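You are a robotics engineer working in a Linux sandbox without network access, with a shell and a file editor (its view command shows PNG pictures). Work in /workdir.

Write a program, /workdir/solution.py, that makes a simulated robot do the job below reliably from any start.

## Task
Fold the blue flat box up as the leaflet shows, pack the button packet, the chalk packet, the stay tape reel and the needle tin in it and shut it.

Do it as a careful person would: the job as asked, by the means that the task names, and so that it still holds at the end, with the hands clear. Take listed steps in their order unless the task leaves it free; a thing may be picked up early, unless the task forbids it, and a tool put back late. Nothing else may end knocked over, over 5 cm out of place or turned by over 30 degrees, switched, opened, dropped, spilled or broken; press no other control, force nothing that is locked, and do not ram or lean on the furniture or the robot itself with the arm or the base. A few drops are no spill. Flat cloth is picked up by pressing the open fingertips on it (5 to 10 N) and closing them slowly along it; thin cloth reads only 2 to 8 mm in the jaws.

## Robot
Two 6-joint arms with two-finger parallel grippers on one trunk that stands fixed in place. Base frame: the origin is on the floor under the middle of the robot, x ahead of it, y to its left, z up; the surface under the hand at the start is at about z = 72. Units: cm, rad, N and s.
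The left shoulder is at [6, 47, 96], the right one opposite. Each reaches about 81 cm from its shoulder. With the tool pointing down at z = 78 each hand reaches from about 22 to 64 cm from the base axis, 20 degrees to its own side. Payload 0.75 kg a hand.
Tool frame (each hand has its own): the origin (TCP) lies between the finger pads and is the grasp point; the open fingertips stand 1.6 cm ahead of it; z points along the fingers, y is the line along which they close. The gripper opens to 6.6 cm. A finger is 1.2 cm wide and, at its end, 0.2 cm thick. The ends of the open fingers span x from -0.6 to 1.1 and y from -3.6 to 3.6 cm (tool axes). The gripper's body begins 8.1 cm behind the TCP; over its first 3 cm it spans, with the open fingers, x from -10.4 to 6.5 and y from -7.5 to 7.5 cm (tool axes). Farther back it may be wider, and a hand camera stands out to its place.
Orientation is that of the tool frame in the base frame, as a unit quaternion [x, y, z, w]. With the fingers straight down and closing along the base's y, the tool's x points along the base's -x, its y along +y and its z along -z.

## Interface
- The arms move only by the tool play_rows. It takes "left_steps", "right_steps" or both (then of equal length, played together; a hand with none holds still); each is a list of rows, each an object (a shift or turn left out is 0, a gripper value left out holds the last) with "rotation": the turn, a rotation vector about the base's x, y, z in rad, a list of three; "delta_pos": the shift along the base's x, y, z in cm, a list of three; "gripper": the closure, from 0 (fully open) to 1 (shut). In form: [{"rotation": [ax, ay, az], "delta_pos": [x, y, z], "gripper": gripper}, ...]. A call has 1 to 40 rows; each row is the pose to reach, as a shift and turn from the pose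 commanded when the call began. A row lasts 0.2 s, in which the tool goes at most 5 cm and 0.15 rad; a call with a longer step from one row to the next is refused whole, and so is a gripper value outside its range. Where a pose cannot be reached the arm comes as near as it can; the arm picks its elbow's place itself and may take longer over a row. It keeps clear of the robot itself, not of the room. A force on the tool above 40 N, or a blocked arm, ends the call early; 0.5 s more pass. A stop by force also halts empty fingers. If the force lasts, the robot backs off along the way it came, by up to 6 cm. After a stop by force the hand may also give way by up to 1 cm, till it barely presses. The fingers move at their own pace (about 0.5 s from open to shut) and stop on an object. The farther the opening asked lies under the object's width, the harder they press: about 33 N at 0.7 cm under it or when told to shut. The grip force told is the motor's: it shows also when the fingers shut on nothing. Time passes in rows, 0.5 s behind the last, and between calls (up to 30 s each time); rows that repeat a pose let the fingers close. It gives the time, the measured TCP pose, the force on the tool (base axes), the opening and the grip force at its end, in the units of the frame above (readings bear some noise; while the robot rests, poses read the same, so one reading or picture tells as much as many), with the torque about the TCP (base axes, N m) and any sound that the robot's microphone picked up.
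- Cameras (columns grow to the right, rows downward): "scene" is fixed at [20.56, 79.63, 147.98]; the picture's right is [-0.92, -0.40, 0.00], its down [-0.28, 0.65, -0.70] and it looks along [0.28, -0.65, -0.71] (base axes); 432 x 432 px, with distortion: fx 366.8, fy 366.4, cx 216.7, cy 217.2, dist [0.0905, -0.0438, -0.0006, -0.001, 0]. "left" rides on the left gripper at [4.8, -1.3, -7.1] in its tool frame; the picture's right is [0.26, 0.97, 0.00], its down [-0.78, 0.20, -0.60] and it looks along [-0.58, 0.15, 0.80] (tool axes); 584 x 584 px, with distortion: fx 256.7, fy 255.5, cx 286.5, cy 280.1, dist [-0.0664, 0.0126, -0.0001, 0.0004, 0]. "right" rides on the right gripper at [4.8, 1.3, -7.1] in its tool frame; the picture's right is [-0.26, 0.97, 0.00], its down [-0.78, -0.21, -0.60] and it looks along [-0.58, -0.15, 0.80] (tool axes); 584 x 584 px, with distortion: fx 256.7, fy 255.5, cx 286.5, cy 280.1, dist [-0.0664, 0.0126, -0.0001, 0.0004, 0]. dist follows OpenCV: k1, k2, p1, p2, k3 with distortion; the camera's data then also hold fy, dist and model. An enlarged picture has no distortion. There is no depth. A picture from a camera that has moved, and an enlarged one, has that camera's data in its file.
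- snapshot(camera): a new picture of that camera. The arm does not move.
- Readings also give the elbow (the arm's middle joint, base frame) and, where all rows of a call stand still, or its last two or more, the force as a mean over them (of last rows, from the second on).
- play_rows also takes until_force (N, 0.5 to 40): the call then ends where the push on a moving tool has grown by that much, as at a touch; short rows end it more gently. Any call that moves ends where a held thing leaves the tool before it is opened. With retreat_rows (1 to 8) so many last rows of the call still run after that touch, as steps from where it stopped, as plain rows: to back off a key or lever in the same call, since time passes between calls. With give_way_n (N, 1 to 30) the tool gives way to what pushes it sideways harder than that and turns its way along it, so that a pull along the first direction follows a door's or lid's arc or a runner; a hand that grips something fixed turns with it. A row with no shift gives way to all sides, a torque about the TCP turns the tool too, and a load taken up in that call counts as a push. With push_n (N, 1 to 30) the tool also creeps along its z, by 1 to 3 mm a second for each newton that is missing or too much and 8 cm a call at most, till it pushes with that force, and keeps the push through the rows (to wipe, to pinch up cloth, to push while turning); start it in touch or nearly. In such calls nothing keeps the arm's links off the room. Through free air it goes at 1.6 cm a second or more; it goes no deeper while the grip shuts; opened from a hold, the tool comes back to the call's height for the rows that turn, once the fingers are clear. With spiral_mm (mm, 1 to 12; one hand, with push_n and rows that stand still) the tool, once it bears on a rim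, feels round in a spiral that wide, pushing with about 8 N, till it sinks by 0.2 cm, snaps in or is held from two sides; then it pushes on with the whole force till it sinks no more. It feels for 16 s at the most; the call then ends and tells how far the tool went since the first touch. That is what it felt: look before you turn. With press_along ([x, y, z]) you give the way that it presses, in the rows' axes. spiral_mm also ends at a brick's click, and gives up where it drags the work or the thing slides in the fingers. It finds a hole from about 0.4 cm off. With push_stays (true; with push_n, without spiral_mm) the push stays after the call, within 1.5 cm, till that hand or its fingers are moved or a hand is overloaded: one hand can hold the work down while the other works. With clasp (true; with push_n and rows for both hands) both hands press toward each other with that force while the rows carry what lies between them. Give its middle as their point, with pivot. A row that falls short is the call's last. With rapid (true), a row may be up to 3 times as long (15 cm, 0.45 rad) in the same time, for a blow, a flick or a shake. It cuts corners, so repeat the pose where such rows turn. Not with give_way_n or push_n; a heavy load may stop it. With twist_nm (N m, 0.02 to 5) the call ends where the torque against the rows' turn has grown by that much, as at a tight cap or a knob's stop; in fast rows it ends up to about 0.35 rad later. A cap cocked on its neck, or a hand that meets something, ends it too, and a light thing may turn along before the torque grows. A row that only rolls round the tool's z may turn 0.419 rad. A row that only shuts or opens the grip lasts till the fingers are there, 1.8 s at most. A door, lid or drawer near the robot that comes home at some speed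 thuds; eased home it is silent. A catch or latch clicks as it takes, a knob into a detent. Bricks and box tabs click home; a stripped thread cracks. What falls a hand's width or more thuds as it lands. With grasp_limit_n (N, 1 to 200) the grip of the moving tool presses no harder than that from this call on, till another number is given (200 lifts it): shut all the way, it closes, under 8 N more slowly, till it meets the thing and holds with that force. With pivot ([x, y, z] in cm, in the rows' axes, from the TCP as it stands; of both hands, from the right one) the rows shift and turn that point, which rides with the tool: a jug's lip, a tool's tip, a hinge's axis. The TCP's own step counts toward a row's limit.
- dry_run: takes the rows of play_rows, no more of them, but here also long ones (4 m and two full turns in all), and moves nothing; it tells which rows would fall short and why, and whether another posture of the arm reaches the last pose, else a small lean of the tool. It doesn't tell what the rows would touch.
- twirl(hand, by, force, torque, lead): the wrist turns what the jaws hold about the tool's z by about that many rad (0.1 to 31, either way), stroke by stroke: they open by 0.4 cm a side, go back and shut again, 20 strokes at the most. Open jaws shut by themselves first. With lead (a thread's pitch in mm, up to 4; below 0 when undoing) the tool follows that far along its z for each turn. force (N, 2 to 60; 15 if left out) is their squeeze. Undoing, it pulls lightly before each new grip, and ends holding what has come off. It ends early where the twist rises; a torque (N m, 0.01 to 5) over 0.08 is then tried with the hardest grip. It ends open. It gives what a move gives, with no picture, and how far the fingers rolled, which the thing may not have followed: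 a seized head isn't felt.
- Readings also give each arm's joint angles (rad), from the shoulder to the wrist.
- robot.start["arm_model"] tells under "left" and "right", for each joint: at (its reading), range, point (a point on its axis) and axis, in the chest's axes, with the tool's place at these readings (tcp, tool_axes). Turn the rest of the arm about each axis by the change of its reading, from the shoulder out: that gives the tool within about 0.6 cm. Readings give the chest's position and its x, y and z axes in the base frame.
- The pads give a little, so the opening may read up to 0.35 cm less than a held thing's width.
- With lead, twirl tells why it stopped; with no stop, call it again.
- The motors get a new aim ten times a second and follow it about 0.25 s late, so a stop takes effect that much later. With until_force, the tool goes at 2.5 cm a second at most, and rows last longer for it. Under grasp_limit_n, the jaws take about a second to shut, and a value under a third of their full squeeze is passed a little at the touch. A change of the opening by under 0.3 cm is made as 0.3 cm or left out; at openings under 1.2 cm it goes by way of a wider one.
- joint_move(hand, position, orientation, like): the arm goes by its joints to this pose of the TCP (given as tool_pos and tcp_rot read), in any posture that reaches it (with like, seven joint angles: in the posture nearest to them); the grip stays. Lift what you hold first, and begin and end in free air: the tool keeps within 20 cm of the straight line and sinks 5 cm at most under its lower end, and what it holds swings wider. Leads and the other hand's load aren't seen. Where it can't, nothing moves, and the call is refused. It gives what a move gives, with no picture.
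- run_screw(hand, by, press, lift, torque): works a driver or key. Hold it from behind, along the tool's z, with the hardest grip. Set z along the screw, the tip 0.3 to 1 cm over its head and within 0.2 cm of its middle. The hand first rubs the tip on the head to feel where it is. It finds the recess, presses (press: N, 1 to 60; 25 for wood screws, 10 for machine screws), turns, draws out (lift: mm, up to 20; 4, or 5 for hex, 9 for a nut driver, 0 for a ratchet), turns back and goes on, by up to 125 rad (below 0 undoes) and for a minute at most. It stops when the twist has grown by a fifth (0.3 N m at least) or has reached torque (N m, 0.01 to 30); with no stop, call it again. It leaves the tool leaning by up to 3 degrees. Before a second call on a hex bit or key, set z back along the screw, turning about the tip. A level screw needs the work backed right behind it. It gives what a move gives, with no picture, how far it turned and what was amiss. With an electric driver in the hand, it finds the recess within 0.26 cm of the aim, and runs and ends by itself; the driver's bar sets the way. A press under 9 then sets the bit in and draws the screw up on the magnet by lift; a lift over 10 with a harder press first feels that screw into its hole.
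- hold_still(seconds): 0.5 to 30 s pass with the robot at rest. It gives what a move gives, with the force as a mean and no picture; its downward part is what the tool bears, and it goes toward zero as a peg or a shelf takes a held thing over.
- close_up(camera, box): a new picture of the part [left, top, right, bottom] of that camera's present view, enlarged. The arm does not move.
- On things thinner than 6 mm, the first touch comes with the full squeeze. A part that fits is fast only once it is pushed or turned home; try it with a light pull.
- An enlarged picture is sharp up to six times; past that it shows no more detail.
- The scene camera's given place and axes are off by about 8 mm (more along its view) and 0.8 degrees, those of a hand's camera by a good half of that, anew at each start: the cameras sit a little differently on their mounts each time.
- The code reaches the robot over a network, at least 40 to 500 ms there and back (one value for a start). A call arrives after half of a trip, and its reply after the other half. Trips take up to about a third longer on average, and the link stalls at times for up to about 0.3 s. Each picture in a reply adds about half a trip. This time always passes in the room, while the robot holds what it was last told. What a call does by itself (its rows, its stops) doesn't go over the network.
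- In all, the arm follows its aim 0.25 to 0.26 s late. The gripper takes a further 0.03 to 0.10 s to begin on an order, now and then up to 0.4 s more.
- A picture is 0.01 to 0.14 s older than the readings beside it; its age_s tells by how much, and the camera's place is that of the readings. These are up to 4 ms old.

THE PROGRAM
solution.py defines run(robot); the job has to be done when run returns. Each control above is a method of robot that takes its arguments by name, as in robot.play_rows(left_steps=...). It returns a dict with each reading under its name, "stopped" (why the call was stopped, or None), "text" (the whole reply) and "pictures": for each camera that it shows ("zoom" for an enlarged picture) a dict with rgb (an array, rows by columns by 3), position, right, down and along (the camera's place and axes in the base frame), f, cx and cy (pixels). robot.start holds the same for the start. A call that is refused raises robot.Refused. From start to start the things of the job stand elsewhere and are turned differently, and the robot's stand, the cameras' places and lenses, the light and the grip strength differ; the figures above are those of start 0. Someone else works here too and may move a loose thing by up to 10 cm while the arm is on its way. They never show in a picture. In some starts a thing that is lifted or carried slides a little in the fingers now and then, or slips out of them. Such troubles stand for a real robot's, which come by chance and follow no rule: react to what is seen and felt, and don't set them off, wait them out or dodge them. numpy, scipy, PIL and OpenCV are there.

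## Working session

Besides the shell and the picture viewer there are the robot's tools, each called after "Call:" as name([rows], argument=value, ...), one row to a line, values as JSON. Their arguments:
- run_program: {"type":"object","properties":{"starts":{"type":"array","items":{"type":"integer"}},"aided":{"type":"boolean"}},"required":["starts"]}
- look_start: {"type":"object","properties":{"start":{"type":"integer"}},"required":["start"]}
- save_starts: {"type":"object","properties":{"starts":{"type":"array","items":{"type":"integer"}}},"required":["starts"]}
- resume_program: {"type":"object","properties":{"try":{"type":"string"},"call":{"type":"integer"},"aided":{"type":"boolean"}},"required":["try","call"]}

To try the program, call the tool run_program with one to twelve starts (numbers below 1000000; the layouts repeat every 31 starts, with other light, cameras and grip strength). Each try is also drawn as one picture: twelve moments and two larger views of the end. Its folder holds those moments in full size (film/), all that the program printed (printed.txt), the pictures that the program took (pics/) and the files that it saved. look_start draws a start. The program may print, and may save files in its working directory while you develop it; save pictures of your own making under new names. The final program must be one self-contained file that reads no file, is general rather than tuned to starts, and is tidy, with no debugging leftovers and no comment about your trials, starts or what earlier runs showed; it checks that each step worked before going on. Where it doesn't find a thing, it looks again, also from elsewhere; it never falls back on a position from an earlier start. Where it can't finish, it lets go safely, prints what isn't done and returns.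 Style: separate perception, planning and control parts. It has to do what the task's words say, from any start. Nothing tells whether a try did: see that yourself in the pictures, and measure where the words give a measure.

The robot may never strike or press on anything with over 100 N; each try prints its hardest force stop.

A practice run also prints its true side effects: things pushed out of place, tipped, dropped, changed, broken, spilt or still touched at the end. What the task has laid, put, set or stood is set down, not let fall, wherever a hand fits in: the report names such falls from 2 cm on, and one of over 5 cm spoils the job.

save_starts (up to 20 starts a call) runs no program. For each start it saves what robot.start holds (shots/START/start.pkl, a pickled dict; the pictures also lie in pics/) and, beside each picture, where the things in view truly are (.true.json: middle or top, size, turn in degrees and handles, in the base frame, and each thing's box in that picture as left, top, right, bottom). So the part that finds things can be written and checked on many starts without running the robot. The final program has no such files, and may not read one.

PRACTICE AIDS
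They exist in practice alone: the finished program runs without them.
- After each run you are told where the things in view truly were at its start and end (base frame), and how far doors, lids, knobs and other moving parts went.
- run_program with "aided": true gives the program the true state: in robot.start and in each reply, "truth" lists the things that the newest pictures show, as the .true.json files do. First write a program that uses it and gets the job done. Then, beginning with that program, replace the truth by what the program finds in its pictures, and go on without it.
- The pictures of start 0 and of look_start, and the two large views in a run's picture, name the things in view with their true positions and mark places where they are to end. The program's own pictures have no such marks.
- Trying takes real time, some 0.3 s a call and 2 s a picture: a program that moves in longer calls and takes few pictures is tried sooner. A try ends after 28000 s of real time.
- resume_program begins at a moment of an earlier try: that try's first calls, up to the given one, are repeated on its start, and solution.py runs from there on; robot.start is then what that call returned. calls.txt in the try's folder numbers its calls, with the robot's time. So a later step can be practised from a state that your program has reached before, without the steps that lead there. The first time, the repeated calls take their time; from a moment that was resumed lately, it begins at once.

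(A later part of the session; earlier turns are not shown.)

View /workdir/tmp/s.png

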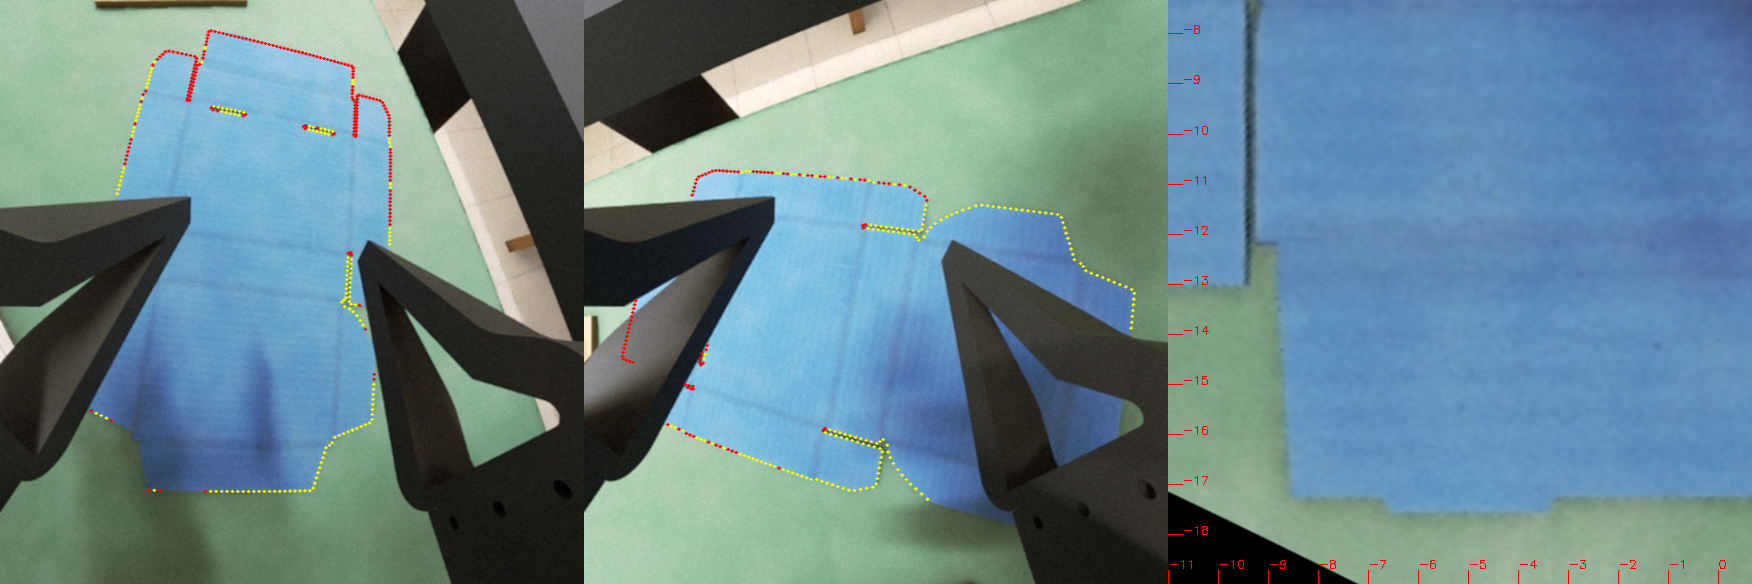

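```bash
cd /workdir; ls; echo ------; cat src/a_base.py; echo ------; cat src/b_carton.py
```

```text
dev
mk.sh
pics
runs
sheet.py
shots
solution.py
src
start0
tmp
------
import cv2
import numpy as np
from scipy.spatial.transform import Rotation

# ---------------------------------------------------------------- geometry

EX, EY, EZ = np.eye(3)


def unit(v):
    v = np.asarray(v, float)
    return v / np.linalg.norm(v)


def turn(rotvec):
    return Rotation.from_rotvec(rotvec).as_matrix()


def turn_deg(axis, degrees):
    return turn(unit(axis) * np.radians(degrees))


def rotvec_of(matrix):
    return Rotation.from_matrix(matrix).as_rotvec()


def sind(degrees):
    return np.sin(np.radians(degrees))


def cosd(degrees):
    return np.cos(np.radians(degrees))


def wrap_deg(degrees):
    return (degrees + 180.0) % 360.0 - 180.0


def axes_from(z, y):
    """The frame with this z whose y is as near as may be to the given one."""
    z = unit(z)
    y = unit(np.asarray(y, float) - z * np.dot(y, z))
    return np.column_stack([np.cross(y, z), y, z])


class Pose:
    """A rigid placement: position p and axes R."""

    def __init__(self, p=(0, 0, 0), R=None):
        self.p = np.array(p, float)
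        self.R = np.eye(3) if R is None else np.array(R, float)

    def __matmul__(self, other):
        return Pose(self.p + self.R @ other.p, self.R @ other.R)

    def __call__(self, points):
        return np.asarray(points, float) @ self.R.T + self.p

    def inverse(self):
        return Pose(-self.R.T @ self.p, self.R.T)

    def shifted(self, shift):
        return Pose(self.p + shift, self.R)

    def toward(self, other, share):
        spin = turn(share * rotvec_of(other.R @ self.R.T))
        return Pose(self.p + share * (other.p - self.p), spin @ self.R)

    @property
    def yaw(self):
        return np.degrees(np.arctan2(self.R[1, 0], self.R[0, 0]))

    @staticmethod
    def about(point, rotvec):
        R = turn(rotvec)
        return Pose(point - R @ point, R)


def inside_polygon(points, polygon):
    """Which of the 2D points lie in the convex, counter-clockwise polygon, as depth inside it."""
    along = np.roll(polygon, -1, 0) - polygon
    inward = np.column_stack([-along[:, 1], along[:, 0]]) / np.linalg.norm(along, axis=1)[:, None]
    return (points @ inward.T - (polygon * inward).sum(1)).min(1)
------


# ---------------------------------------------------------------- the carton's design

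TABLE_Z = 72.0
CARD = 0.3


class Panel:
    """One stiff piece of the blank, in the blank's flat coordinates (x across, y toward the lid)."""

    def __init__(self, parent, hinge, out, outline, creases=(), extra=()):
        self.parent = parent
        self.hinge = np.array([*hinge, 0.0])
        self.out = np.array([*out, 0.0])
        self.axis = np.cross(self.out, EZ)
        outline = np.array(outline, float)
        self.outline = outline if cv2.contourArea(np.float32(outline), True) > 0 else outline[::-1]
        self.length = float((outline @ self.out[:2]).max() - self.hinge @ self.out)


def mirrored(points, sign):
    return [(sign * x, y) for x, y in points]


def both_halves(points):
    return list(points) + mirrored(points, -1)[::-1]


def design_panels():
    panels = {
        "floor": Panel(None, (0, 0), (0, 1), both_halves([(9.15, -7.4), (9.15, 7.4)])),
        "front wall": Panel("floor", (0, -7.4), (0, -1), both_halves([(9.2, -12.1), (9.2, -7.4)])),
        "wall top": Panel("front wall", (0, -12.1), (0, -1), both_halves([(8.8, -12.8), (8.8, -12.1)])),
        "inner wall": Panel("wall top", (0, -12.8), (0, -1), both_halves([(8.8, -17.25), (8.8, -12.8)])),
        "back wall": Panel("floor", (0, 7.4), (0, 1), both_halves([(9.15, 7.4), (9.15, 12.1)])),
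        "lid": Panel("back wall", (0, 12.1), (0, 1), both_halves([(8.7, 12.1), (8.7, 25.85)])),
        "lid flap": Panel("lid", (0, 25.85), (0, 1), both_halves([(8.2, 25.85), (7.15, 29.85)])),
    }
    for name, s in (("left", -1), ("right", 1)):
        panels[name + " side"] = Panel("floor", (s * 9.15, 0), (s, 0), mirrored(
            [(9.15, -7.05), (13.85, -7.05), (13.85, 7.05), (9.15, 7.05)], s))
        panels[name + " front ear"] = Panel(name + " side", (s * 11.55, -7.05), (0, -1), mirrored(
            [(9.45, -7.05), (9.45, -13.05), (12.7, -13.05), (13.7, -11.0), (13.7, -7.05)], s))
        panels[name + " back ear"] = Panel(name + " side", (s * 11.55, 7.05), (0, 1), mirrored(
            [(9.5, 7.05), (13.7, 7.05), (13.7, 10.5), (12.7, 12.45), (9.5, 12.45)], s))
        panels[name + " lid wing"] = Panel("lid", (s * 8.7, 19.0), (s, 0), mirrored(
            [(8.7, 12.7), (9.4, 12.8), (10.2, 13.3), (11.0, 14.2), (11.8, 15.4), (12.6, 17.0),
             (12.6, 23.7), (8.7, 25.2)], s))
    return panels


PANELS = design_panels()
FOLDS = [name for name in PANELS if name != "floor"]
SLOTS = [np.array(mirrored([(3.2, -6.95), (6.85, -6.95), (6.85, -6.5), (3.2, -6.5)], s)) for s in (-1, 1)]


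def lineage(name):
    """The creases between the floor and this panel."""
    return [] if name == "floor" else lineage(PANELS[name].parent) + [name]


class Carton:
    """Where the carton is (pose of its floor's mid-plane) and how far each crease is folded."""

    def __init__(self, pose, angles=None):
        self.pose = pose
        self.angles = {name: 0.0 for name in FOLDS}
        self.angles.update(angles or {})

    @staticmethod
    def on_table(x, y, yaw, angles=None):
        return Carton(Pose([x, y, TABLE_Z + CARD / 2], turn_deg(EZ, yaw)), angles)

    def changed(self, angles=None, pose=None):
        return Carton(pose or self.pose, {**self.angles, **(angles or {})})

    def placements(self):
        """For each panel, the pose that takes its flat coordinates to the base frame."""
        placed = {"floor": self.pose}
        for name in FOLDS:
            panel = PANELS[name]
            placed[name] = placed[panel.parent] @ Pose.about(panel.hinge, panel.axis * np.radians(self.angles[name]))
        return placed

    def corners(self):
        placed = self.placements()
        return {name: placed[name](np.pad(PANELS[name].outline, ((0, 0), (0, 1)))) for name in PANELS}
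```

```bash
cd /workdir; cat src/c_vision.py; echo ------; cat dev/kin.py; echo ------; cat dev/lab.py; echo -----; cat dev/off.py; cat mk.sh; cat sheet.py
```

```text
# ---------------------------------------------------------------- perception: pictures and edges

class Picture:
    """A camera picture with its lens, and maps of what is card and what is robot."""

    def __init__(self, data):
        self.rgb = data["rgb"]
        self.pose = Pose(data["position"], axes_from(data["along"], data["down"]))
        self.focal = np.array([data["f"], data.get("fy", data["f"])])
        self.centre = np.array([data["cx"], data["cy"]])
        self.dist = np.array(data.get("dist", np.zeros(5)), float)
        self.size = np.array(self.rgb.shape[1::-1])
        red, green, blue = cv2.split(cv2.GaussianBlur(np.float32(self.rgb), (0, 0), 0.8))
        self.blue = blue - (red + green) / 2
        self.card = ((blue + 6 > 1.12 * (green + 6)) & (blue + 6 > 1.5 * (red + 6))).astype(np.float32)
        top, bottom = np.maximum(np.maximum(red, green), blue), np.minimum(np.minimum(red, green), blue)
        grey = np.uint8((top < 115) & (top - bottom < 0.22 * top + 7))
        self.hidden = np.float32(cv2.dilate(cv2.morphologyEx(grey, cv2.MORPH_OPEN, disc(5)), disc(3)))

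    def project(self, points, pose=None):
        """Pixels of base-frame points; far outside the picture for what is not ahead of the lens."""
        local = (pose or self.pose).inverse()(points)
        flat = local[..., :2] / np.maximum(local[..., 2:], 1e-3)
        r2 = np.minimum((flat ** 2).sum(-1, keepdims=True), 4.0)
        return flat * (1 + self.dist[0] * r2 + self.dist[1] * r2 ** 2) * self.focal + self.centre

    def rays(self, pixels, pose=None):
        bent = (np.asarray(pixels, float) - self.centre) / self.focal
        flat = bent
        for _ in range(8):
            r2 = (flat ** 2).sum(-1, keepdims=True)
            flat = bent / (1 + self.dist[0] * r2 + self.dist[1] * r2 ** 2)
        return np.concatenate([flat, np.ones_like(r2)], -1) @ (pose or self.pose).R.T

    def in_view(self, pixels, margin=0):
        return ((pixels >= margin) & (pixels < self.size - 1 - margin)).all(-1)


def disc(radius):
    return cv2.getStructuringElement(cv2.MORPH_ELLIPSE, (2 * radius + 1, 2 * radius + 1))


def sample(image, pixels, outside=0.0):
    pixels = np.float32(np.clip(pixels, -1e4, 1e4))
    return cv2.remap(image, pixels[..., 0], pixels[..., 1], cv2.INTER_LINEAR, borderValue=outside)


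def design_rim(spacing=0.45):
    """Points along all panel edges: panel, place, outward direction and the panel across a crease."""
    rim = []
    for name, panel in PANELS.items():
        loops = [(panel.outline, 1)]
        if name == "floor":
            loops += [(s if cv2.contourArea(np.float32(s), True) > 0 else s[::-1], -1) for s in SLOTS]
        for outline, sense in loops:
            for a, b in zip(outline, np.roll(outline, -1, 0)):
                count = int(np.linalg.norm(b - a) / spacing)
                outward = sense * unit([b[1] - a[1], a[0] - b[0]])
                for share in (np.arange(count) + 0.5) / max(count, 1):
                    point = a + share * (b - a)
                    across = [other for other in PANELS if other != name and name in (
                        PANELS[other].parent, other if panel.parent == other else None) or panel.parent == other
                        if inside_polygon((point + 0.05 * outward)[None], PANELS[other].outline)[0] > 0]
                    rim.append((name, [*point, 0], [*outward, 0], across[0] if across and sense > 0 else name))
    names = list(PANELS)
    return (np.array([names.index(r[0]) for r in rim]), np.array([r[1] for r in rim]),
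            np.array([r[2] for r in rim]), np.array([names.index(r[3]) for r in rim]))


RIM_PANEL, RIM_POINT, RIM_OUTWARD, RIM_ACROSS = design_rim()
RIM_MOVED_BY = np.array([[fold in lineage(name) for fold in FOLDS] for name in PANELS])[RIM_PANEL]


def visible_rim(carton, eye):
    """The rim points at which a blue face ends as seen from the eye: indices, places, outward steps."""
    placed = list(carton.placements().values())
    R, p = np.array([q.R for q in placed]), np.array([q.p for q in placed])
    facing = np.sign(((eye - p) * R[:, :, 2]).sum(1))
    normal = R[RIM_PANEL, :, 2] * facing[RIM_PANEL, None]
    points = np.einsum("nij,nj->ni", R[RIM_PANEL], RIM_POINT) + p[RIM_PANEL] + normal * CARD / 2
    outward = np.einsum("nij,nj->ni", R[RIM_PANEL], RIM_OUTWARD)
    sight = eye - points
    keep = (RIM_ACROSS == RIM_PANEL) | (facing[RIM_ACROSS] != facing[RIM_PANEL])
    keep &= (sight * normal).sum(1) > 0.12 * np.linalg.norm(sight, axis=1)
    for index, (panel, pose) in enumerate(zip(PANELS.values(), placed)):
        start, way = pose.inverse()(points), sight @ pose.R
        share = (facing[index] * CARD / 2 - start[:, 2]) / np.where(np.abs(way[:, 2]) < 1e-6, 1e-6, way[:, 2])
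        hit = start[:, :2] + share[:, None] * way[:, :2]
        blocks = (share > 0.008) & (share < 1) & (RIM_PANEL != index)
        keep &= ~(blocks & (inside_polygon(hit, panel.outline) > -0.15))
    chosen = np.flatnonzero(keep)
    return chosen, points[chosen], outward[chosen]


def find_edges(picture, pixels, normals, reach):
    """How far along each normal the blue really ends (nan where no clear edge lies within reach)."""
    steps = np.arange(-reach - 3.0, reach + 3.5)
    line = pixels[:, None] + steps[None, :, None] * normals[:, None]
    blue, card, hidden = sample(picture.blue, line), sample(picture.card, line), sample(picture.hidden, line, 1.0)
    drop = blue[:, 1:-3] - blue[:, 3:-1]
    level = np.maximum(np.maximum(blue[:, :-4], blue[:, 1:-3]), 12.0)
    clear = (drop > 0.3 * level) & (np.maximum(card[:, :-4], card[:, 1:-3]) > 0.5)
    clear &= np.maximum(hidden[:, :-4], hidden[:, 4:]) < 0.1
    peak = clear[:, 1:-1] & (drop[:, 1:-1] >= drop[:, :-2]) & (drop[:, 1:-1] > drop[:, 2:])
    places = steps[3:-3]
    best = np.where(peak, np.abs(places), np.inf).argmin(1)
    rows = np.arange(len(pixels))
    before, top, after = drop[rows, best], drop[rows, best + 1], drop[rows, best + 2]
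    fine = 0.5 * (before - after) / np.minimum(before - 2 * top + after, -1e-3)
    return np.where(peak[rows, best], places[best] + fine, np.nan)


def edge_evidence(picture, camera, carton, reach):
    """Rim points in open view: indices, places, pixel change per cm of their motion, pixel misses."""
    chosen, points, outward = visible_rim(carton, camera.p)
    pixels = picture.project(points, camera)
    seen = picture.in_view(pixels, 4) & (sample(picture.hidden, pixels[None], 1.0)[0] < 0.1)
    chosen, points, outward, pixels = chosen[seen], points[seen], outward[seen], pixels[seen]
    if len(chosen) == 0:
        return chosen, points, points, np.zeros(0)
    slopes = np.stack([picture.project(points + 0.01 * e, camera) - pixels for e in np.eye(3)], -1) * 100
    placed = np.array([q.R[:, 2] for q in carton.placements().values()])[RIM_PANEL[chosen]]
    along = np.einsum("nij,nj->ni", slopes, np.cross(placed, outward))
    normals = along[:, ::-1] * [1, -1] / (np.linalg.norm(along, axis=1, keepdims=True) + 1e-9)
    normals *= np.sign((np.einsum("nij,nj->ni", slopes, outward) * normals).sum(1))[:, None]
    return chosen, points, np.einsum("ni,nij->nj", normals, slopes), find_edges(picture, pixels, normals, reach)
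------
class Kin:
    def __init__(s,m,chest=(0,0,96)):
        s.q0=np.array(m['at']); s.lo,s.hi=np.array(m['range']).T; s.pt=np.array(m['point'])+chest; s.ax=np.array(m['axis'],float)
        s.p0=np.array(m['tcp'])+chest; s.R0=Rot.from_matrix(np.array(m['tool_axes']).T).as_matrix(); s.J=[0,1,3,4,5,6]
    def fk(s,q):
        R=np.eye(3); t=np.zeros(3); pts=[]; axs=[]
        for j in s.J:
            pts.append(R@s.pt[j]+t); axs.append(R@unit(s.ax[j]))
            Q=rot(s.ax[j],q[j]-s.q0[j]); t=t+R@(s.pt[j]-Q@s.pt[j]); R=R@Q
        return R@s.p0+t,R@s.R0,np.array(pts),np.array(axs)
    def ik(s,p,R,q,n=40):
        q=np.array(q,float)
        for i in range(n):
            P,Q,pts,axs=s.fk(q); e=np.r_[p-P,20*rotvec(R@Q.T)]
            if np.linalg.norm(e)<.01: break
            J=np.vstack([np.cross(axs,P-pts).T,20*axs.T]); d=np.linalg.solve(J.T@J+.3*np.eye(6),J.T@e)
            q[s.J]+=d*min(1,.4/np.abs(d).max()); q=np.clip(q,s.lo,s.hi)
        return q,np.linalg.norm(e)
------
import time, pickle, numpy as np, cv2
from scipy.spatial.transform import Rotation as Rot
np.set_printoptions(precision=2, suppress=True, linewidth=160)
LOG=open('log.txt','w')
def log(*a):
    print(*a,file=LOG); LOG.flush()
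def unit(v):
    v=np.asarray(v,float); return v/np.linalg.norm(v)
def rot(axis,ang): return Rot.from_rotvec(unit(axis)*ang).as_matrix()
def rotvec(R): return Rot.from_matrix(R).as_rotvec()
def frame(z,y):
    z=unit(z); y=np.asarray(y,float); y=unit(y-z*(y@z)); return np.column_stack([np.cross(y,z),y,z])
DOWN=frame([0,0,-1],[0,1,0])
class Lab:
    def __init__(s,robot,cmd=None):
        s.r=robot; s.last=robot.start; s.cmd={}; s.truth={}; s.n=0; s.rec=[]
        s.take(robot.start)
        for h in('left','right'): s.cmd[h]=s.pose(h)
        if cmd: s.cmd.update(cmd)
    def take(s,r):
        if 'left_tool_pos' in r or 'right_tool_pos' in r: s.last={**s.last,**r}
        for t in r.get('truth',[]): s.truth[t['name'].replace('blue flat box','').strip() or 'box']=t
        s.fresh=[t['name'].replace('blue flat box','').strip() or 'box' for t in r.get('truth',[])]
        return r
    def pose(s,h): return np.array(s.last[h+'_tool_pos']),Rot.from_quat(s.last[h+'_tcp_rot']).as_matrix()
    def force(s,h): return np.array(s.last[h+'_wrist_force'])
    def box(s):
        b=s.truth['box']; return np.array([b['centre'][0],b['centre'][1],72.0]),rot([0,0,1],np.radians(b['yaw']))
    def angles(s):
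        b=s.truth['box']
        return f"box {b['centre']} y{b['yaw']} t{b['tilt']} "+' '.join(f"{n}={s.truth[n]['now']:.0f}" for n in s.fresh if 'now' in s.truth[n] and abs(s.truth[n]['now'])>0.5)
    def path(s,ways,step=2.0,turn=0.12,hold=0,grip=None,**kw):
        """ways: {hand:[(p,R[,grip]),...]} equal-length lists"""
        rows={h:[] for h in ways}; cur={h:s.cmd[h] for h in ways}
        for k in range(len(next(iter(ways.values())))):
            n=1
            for h in ways:
                p,R=ways[h][k][:2]
                n=max(n,np.linalg.norm(p-cur[h][0])/step,np.linalg.norm(rotvec(R@cur[h][1].T))/turn)
            n=int(np.ceil(n-1e-6))
            for h in ways:
                p,R=ways[h][k][:2]; g=ways[h][k][2] if len(ways[h][k])>2 else (grip or {}).get(h); p0,R0=cur[h]; w=rotvec(R@R0.T)
                for i in range(1,n+1): rows[h].append((p0+(p-p0)*i/n,Rot.from_rotvec(w*i/n).as_matrix()@R0,g))
                cur[h]=(np.array(p,float),R)
        for h in ways: rows[h]+=[rows[h][-1]]*hold
        N=len(next(iter(rows.values())))
        for a in range(0,N,40):
            args={}
            for h in ways:
                p0,R0=s.cmd[h]; L=[]
                for p,R,g in rows[h][a:a+40]:
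                    d={'delta_pos':[float(x) for x in p-p0],'rotation':[float(x) for x in rotvec(R@R0.T)]}
                    if g is not None: d['gripper']=float(g)
                    L.append(d)
                args[h+'_steps']=L
            r=s.take(s.r.play_rows(**args,**kw)); s.n+=1
            extra=[l for l in r['text'].split('\n') if not l.startswith(('left_','right_','chest','clock','left joints','right joints','stops so far'))]
            extra=[e[:110] for e in extra if 'as much as was asked' not in e]
            if extra: log('   !',extra)
            if r['stopped']:
                for h in ways: s.cmd[h]=s.pose(h)
                return r
            for h in ways: s.cmd[h]=rows[h][min(a+40,N)-1][:2]
        return r
    def go(s,h,p,R=None,g=None,**kw):
        return s.path({h:[(np.array(p,float),s.cmd[h][1] if R is None else R,g)]},**kw)
    def shift(s,h,d,**kw): return s.go(h,s.cmd[h][0]+np.array(d,float),**kw)
    def anchor(s,h): s.cmd[h]=s.pose(h)
    def settle(s,h,p,R,n=2):
        for i in range(n):
            s.anchor(h)
            if i and np.linalg.norm(p-s.pose(h)[0])<.08: break
            s.go(h,p,R,hold=1,step=3)
        s.anchor(h)
    def touch(s,h,d,f=4,step=.3):
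        d=np.array(d,float); end=s.pose(h)[0]+d
        for i in range(4):
            s.anchor(h); p=s.pose(h)[0]; r=s.shift(h,unit(d)*max((end-p)@unit(d),.5),step=step,until_force=f)
            if not r['stopped'] or (i and (s.pose(h)[0]-p)@unit(d)<.12): break
        return r
    def state(s,h,tag='',tip=(0,0,0)):
        p,R=s.pose(h); c,Rb=s.box()
        log(f"#{s.r._n-1} {tag} {h[0]} at {Rb.T@(p+R@np.array(tip)-c)} lag {Rb.T@(s.cmd[h][0]-p)} F {(Rb.T@s.force(h)).round(0)} w {s.last[h+'_grip_width']} | {s.angles()}")
    def snap(s,cam,box=None):
        r=s.take(s.r.snapshot(camera=cam) if box is None else s.r.close_up(camera=cam,box=[int(v) for v in box]))
        pic=next(iter(r['pictures'].values()))
        s.rec.append(dict(n=s.r._n-1,cam=cam,zoom=box is not None,pic={k:v for k,v in pic.items() if k!='rgb'},truth=dict(s.truth),fresh=s.fresh,read={k:v for k,v in s.last.items() if k.startswith(('left_','right_'))}))
        pickle.dump(s.rec,open('rec.pkl','wb'))
        return pic
def project(pic,P):
    d=np.atleast_2d(P)-pic['position']; z=d@pic['along']; x=d@pic['right']/z; y=d@pic['down']/z
    k=pic.get('dist')
    if k is not None:
        r2=x*x+y*y; f=1+k[0]*r2+k[1]*r2*r2
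        x,y=x*f+2*k[2]*x*y+k[3]*(r2+2*x*x),y*f+k[2]*(r2+2*y*y)+2*k[3]*x*y
    return np.column_stack([pic['f']*x+pic['cx'],pic.get('fy',pic['f'])*y+pic['cy']])
-----
import pickle,glob,os,sys,time,json
for f in ('a_base','b_carton','c_vision'): exec(open(f'/workdir/src/{f}.py').read())
np.set_printoptions(precision=2, suppress=True, linewidth=170)
def load(run):
    d=glob.glob('/workdir/runs/'+run)[0]; rec=pickle.load(open(d+'/rec.pkl','rb'))
    fs=[f for f in sorted(glob.glob(d+'/pics/*.png')) if not os.path.basename(f).startswith('000')][-len(rec):]
    for r,f in zip(rec,fs): r['pic']['rgb']=cv2.imread(f)[...,::-1].copy(); r['file']=f
    return rec
def truth_carton(T):
    b=T['box']; return Carton.on_table(*b['centre'][:2],b['yaw'],{n:T[n]['now'] for n in FOLDS if n in T})
def draw(pic,cam,carton,k=1):
    im=cv2.resize(pic.rgb,None,fx=k,fy=k,interpolation=cv2.INTER_CUBIC); ch,pts,J,e=edge_evidence(pic,cam,carton,3)
    for uv,m in zip(pic.project(pts,cam),e): cv2.circle(im,tuple(int(v) for v in ((uv+.5)*k-.5)*16),16,(255,255,0) if abs(m)<1.5 else (255,0,0),-1,cv2.LINE_AA,4)
    return im
def fit_cam(pic,cam,carton):
    for reach in (40,40,30,30,20,20,14,10,7,5,3,3,3):
        ch,pts,J,e=edge_evidence(pic,cam,carton,reach); ok=np.isfinite(e)
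        A=-np.hstack([J,np.cross(pts-cam.p,J)])[ok]; r=e[ok]; x=np.zeros(6)
        for i in range(4):
            w=1/(1+((r-A@x)/(0.25*reach))**2); H=A.T@(A*w[:,None])+np.diag([1,1,1,100,100,100])*reach**2*.3
            x=np.linalg.solve(H,A.T@(w*r))
        cam=Pose(cam.p+x[:3],turn(x[3:])@cam.R)
    return cam,np.mean(np.abs(e)<1.5),np.nanstd(e),ch,J,e,H
#!/bin/bash
cd /workdir; cat "$@" > solution.py
#!/usr/bin/env python3
"""sheet.py [run-substring] [pattern...] : contact sheet of the pictures of the last (or given) run -> tmp/s.png"""
import sys,glob,os,argparse
from PIL import Image,ImageDraw
ap=argparse.ArgumentParser(); ap.add_argument('-r',default=''); ap.add_argument('-c',type=int,default=3); ap.add_argument('-s',type=int,default=440); ap.add_argument('-o',default='tmp/s.png'); ap.add_argument('-g',type=float,default=1.0); ap.add_argument('-q',action='store_true'); ap.add_argument('pat',nargs='*')
a=ap.parse_args()
d=sorted([x for x in glob.glob('/workdir/runs/*') if a.r in os.path.basename(x)],key=lambda x:int(os.path.basename(x).split('_')[0]))[-1]
fs=[f for f in sorted(glob.glob(d+'/pics/*.png')) if not os.path.basename(f).startswith('000')]+sorted(glob.glob(d+'/v_*.png'))+sorted(glob.glob(d+'/v_*.jpg'))
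if a.pat: fs=[f for f in fs if any(p in os.path.basename(f) for p in a.pat)]
if not a.q and os.path.exists(d+'/log.txt'): print(open(d+'/log.txt').read())
print(d,len(fs))
if fs:
    n=len(fs); c=min(a.c,n); W=Image.new('RGB',(c*a.s,((n+c-1)//c)*a.s))
    for i,f in enumerate(fs):
        im=Image.open(f).convert('RGB').resize((a.s,a.s),Image.LANCZOS)
        if a.g!=1: im=im.point(lambda v:255*(v/255)**a.g)
        ImageDraw.Draw(im).text((3,3),os.path.basename(f)[:-4],fill=(255,255,0)); W.paste(im,((i%c)*a.s,(i//c)*a.s))
    W.save('/workdir/'+a.o)
```

View /workdir/start0/pics/000_scene.png

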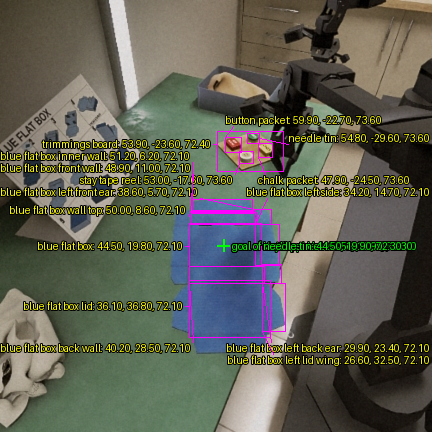

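```bash
cd /workdir; ls runs tmp dev pics; cat dev/e6.py; cat tmp/cal2.py; ls runs/012_start2 runs/012_start2/pics | head -30; nproc; free -g
```

```text
dev:
e1.py
e2.py
e3.py
e4.py
e5.py
e6.py
kin.py
lab.py
off.py

pics:

runs:
002_start0
003_start0
004_start0
005_start12
006_start1
007_start1
008_start1
009_start1
010_start1
011_start1
012_start17
012_start2
012_start9

tmp:
cal.pkl
cal1.py
cal2.py
d11.png
d3.png
geo.py
grid.py
leaf.png
leaf1.png
maps.py
s.png
scenes.png
t.py
def run(robot):
    L=Lab(robot); c,Rb=L.box()
    K=Kin(robot.start['arm_model']['left']); rng=np.random.default_rng(int(abs(c[0]*10)))
    pickle.dump(robot.start['arm_model'],open('model.pkl','wb'))
    L.go('right',[28,-40,100],DOWN,step=4)
    q=K.q0; n=0
    cam=np.array([4.8,-1.3,-7.1]); al=np.array([-.58,.15,.8])
    while n<30:
        az=rng.uniform(0,6.28); t=np.radians(rng.uniform(0,55)); z=np.array([np.sin(t)*np.cos(az),np.sin(t)*np.sin(az),-np.cos(t)])
        R=frame(z,rng.normal(size=3)); a=R@al
        if a[2]>-.55: continue
        aim=c+Rb@[rng.uniform(-6,6),rng.uniform(-4,14),0]
        p=aim-a*rng.uniform(20,30)-R@cam
        if p[2]<80 or (p-18*z)[0]<30 or (p-10*z)[0]>58 or p[0]>58: continue
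        q2,e=K.ik(p,R,q)
        if e>.1 or np.abs(q2-q).max()>1.6 or q2[3]<.5: continue
        try: L.take(robot.joint_move(hand='left',position=[float(v) for v in p],orientation=[float(v) for v in Rot.from_matrix(R).as_quat()],like=[float(v) for v in q2]))
        except robot.Refused as e: log('refused',str(e)[:200]); continue
        q=np.array(L.last['left_joint angles']); log(n,L.last['clock'],q2,q-q2,L.pose('left')[0]-p)
        L.snap('left'); n+=1
exec(open('dev/off.py').read())
Rot=Rotation; rot=lambda a,t: turn(unit(a)*t); rotvec=rotvec_of
exec(open('dev/kin.py').read())
out=pickle.load(open('tmp/cal.pkl','rb'))
for s,D in out.items():
    K=Kin(pickle.load(open(f'runs/012_start{s}/model.pkl','rb'))['left'])
    A=[];b=[];W=[];T=[]
    for q,tp,tR,cp,cR,p2,R2,ql,H in D:
        P,Q,pts,axs=K.fk(np.array(q))
        J=np.vstack([np.cross(axs,cp-pts).T,axs.T])
        M=np.block([[tR,np.zeros((3,3))],[np.zeros((3,3)),tR]])
        B=np.zeros((6,3)); B[0,0]=B[1,1]=1; B[:3,2]=np.cross(EZ,cp-[42,25,72]); B[5,2]=1
        g=np.array([np.cross(axs[j],tp-12*tR[:,2]-pts[j])[2] for j in range(6)])/40
        A.append(np.hstack([J,M,B,J*g])); b.append(np.r_[p2-cp,rotvec(R2@cR.T)]); W.append(np.linalg.inv(np.linalg.inv(H)*9+np.diag([.05**2]*3+[.001**2]*3)))
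        T.append((cp,tp))
    b=np.array(b); print(s,'raw rms',b[:,:3].std(0),b[:,:3].mean(0),np.degrees(np.linalg.norm(b[:,3:],axis=1)).mean())
    for name,sig in (('off+mount',[.03]*6+[.4]*3+[.01]*3+[.05,.05,.006]+[1e-6]*6),('+sag',[.03]*6+[.4]*3+[.01]*3+[.05,.05,.006]+[.02]*6)):
        H=sum(a.T@w@a for a,w in zip(A,W))+np.diag(1/np.array(sig)**2); x=np.linalg.solve(H,sum(a.T@w@v for a,w,v in zip(A,W,b)))
        r=np.array([v-a@x for a,v in zip(A,b)]); rt=np.array([v[:3]+np.cross(v[3:],tp-cp) for v,(cp,tp) in zip(r,T)])
        print(' ',name,'joint',np.degrees(x[:6]),'mount',x[6:9],np.degrees(x[9:12]),'box',x[12:14],np.degrees(x[14]).round(2),'sag',np.degrees(x[15:]),'\n    res tcp',rt.std(0),np.degrees(r[:,3:].std(0)))
rec=load('012_start17'); ims=[]
for i in (3,11):
    r=rec[i]; pic=Picture(r['pic']); C=truth_carton(r['truth']); cam=fit_cam(pic,pic.pose,C)[0]; ims.append(draw(pic,cam,C)[...,::-1])
best=None
for s in(2,9):
  for r,o in zip(load(f'012_start{s}'),out[s]):
    C=truth_carton(r['truth']); pic=Picture(r['pic']); cam=Pose(o[5],o[6]); uv=pic.project(C.pose([[x,-17,0] for x in range(-10,1,2)]),cam)
    sc=np.linalg.norm(uv[0]-uv[-1])*pic.in_view(uv,10).all()*(sample(pic.hidden,uv[None]).max()<.1)
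    if best is None or sc>best[0]: best=(sc,pic,cam,C)
_,pic,cam,C=best; X,Y=np.meshgrid(np.arange(-11,0.68,.02),np.arange(-7.32,-19,-.02)); im=sample(pic.rgb,pic.project(C.pose(np.stack([X,Y,X*0+.15],-1)),cam))[...,::-1].copy()
for x in range(-11,1): cv2.line(im,((x+11)*50,570),((x+11)*50,584),(0,0,255)); cv2.putText(im,str(x),((x+11)*50,568),0,.4,(0,0,255))
for y in range(-18,-7): v=int((-7.32-y)*50); cv2.line(im,(0,v),(14,v),(0,0,255)); cv2.putText(im,str(y),(14,v),0,.4,(0,0,255))
cv2.imwrite('tmp/s.png',np.hstack(ims+[im[:584,:584]]))
runs/012_start2:
calls.txt
film
film.png
log.txt
model.pkl
pics
printed.txt
rec.pkl
solution.py

runs/012_start2/pics:
000_left.json
000_left.png
000_right.json
000_right.png
000_scene.json
000_scene.png
003_left.json
003_left.png
006_left.json
006_left.png
008_left.json
008_left.png
010_left.json
010_left.png
013_left.json
013_left.png
015_left.json
015_left.png
2
               total        used        free      shared  buff/cache   available
Mem:               3           0           3           0           0           3
Swap:              0           0           0
```

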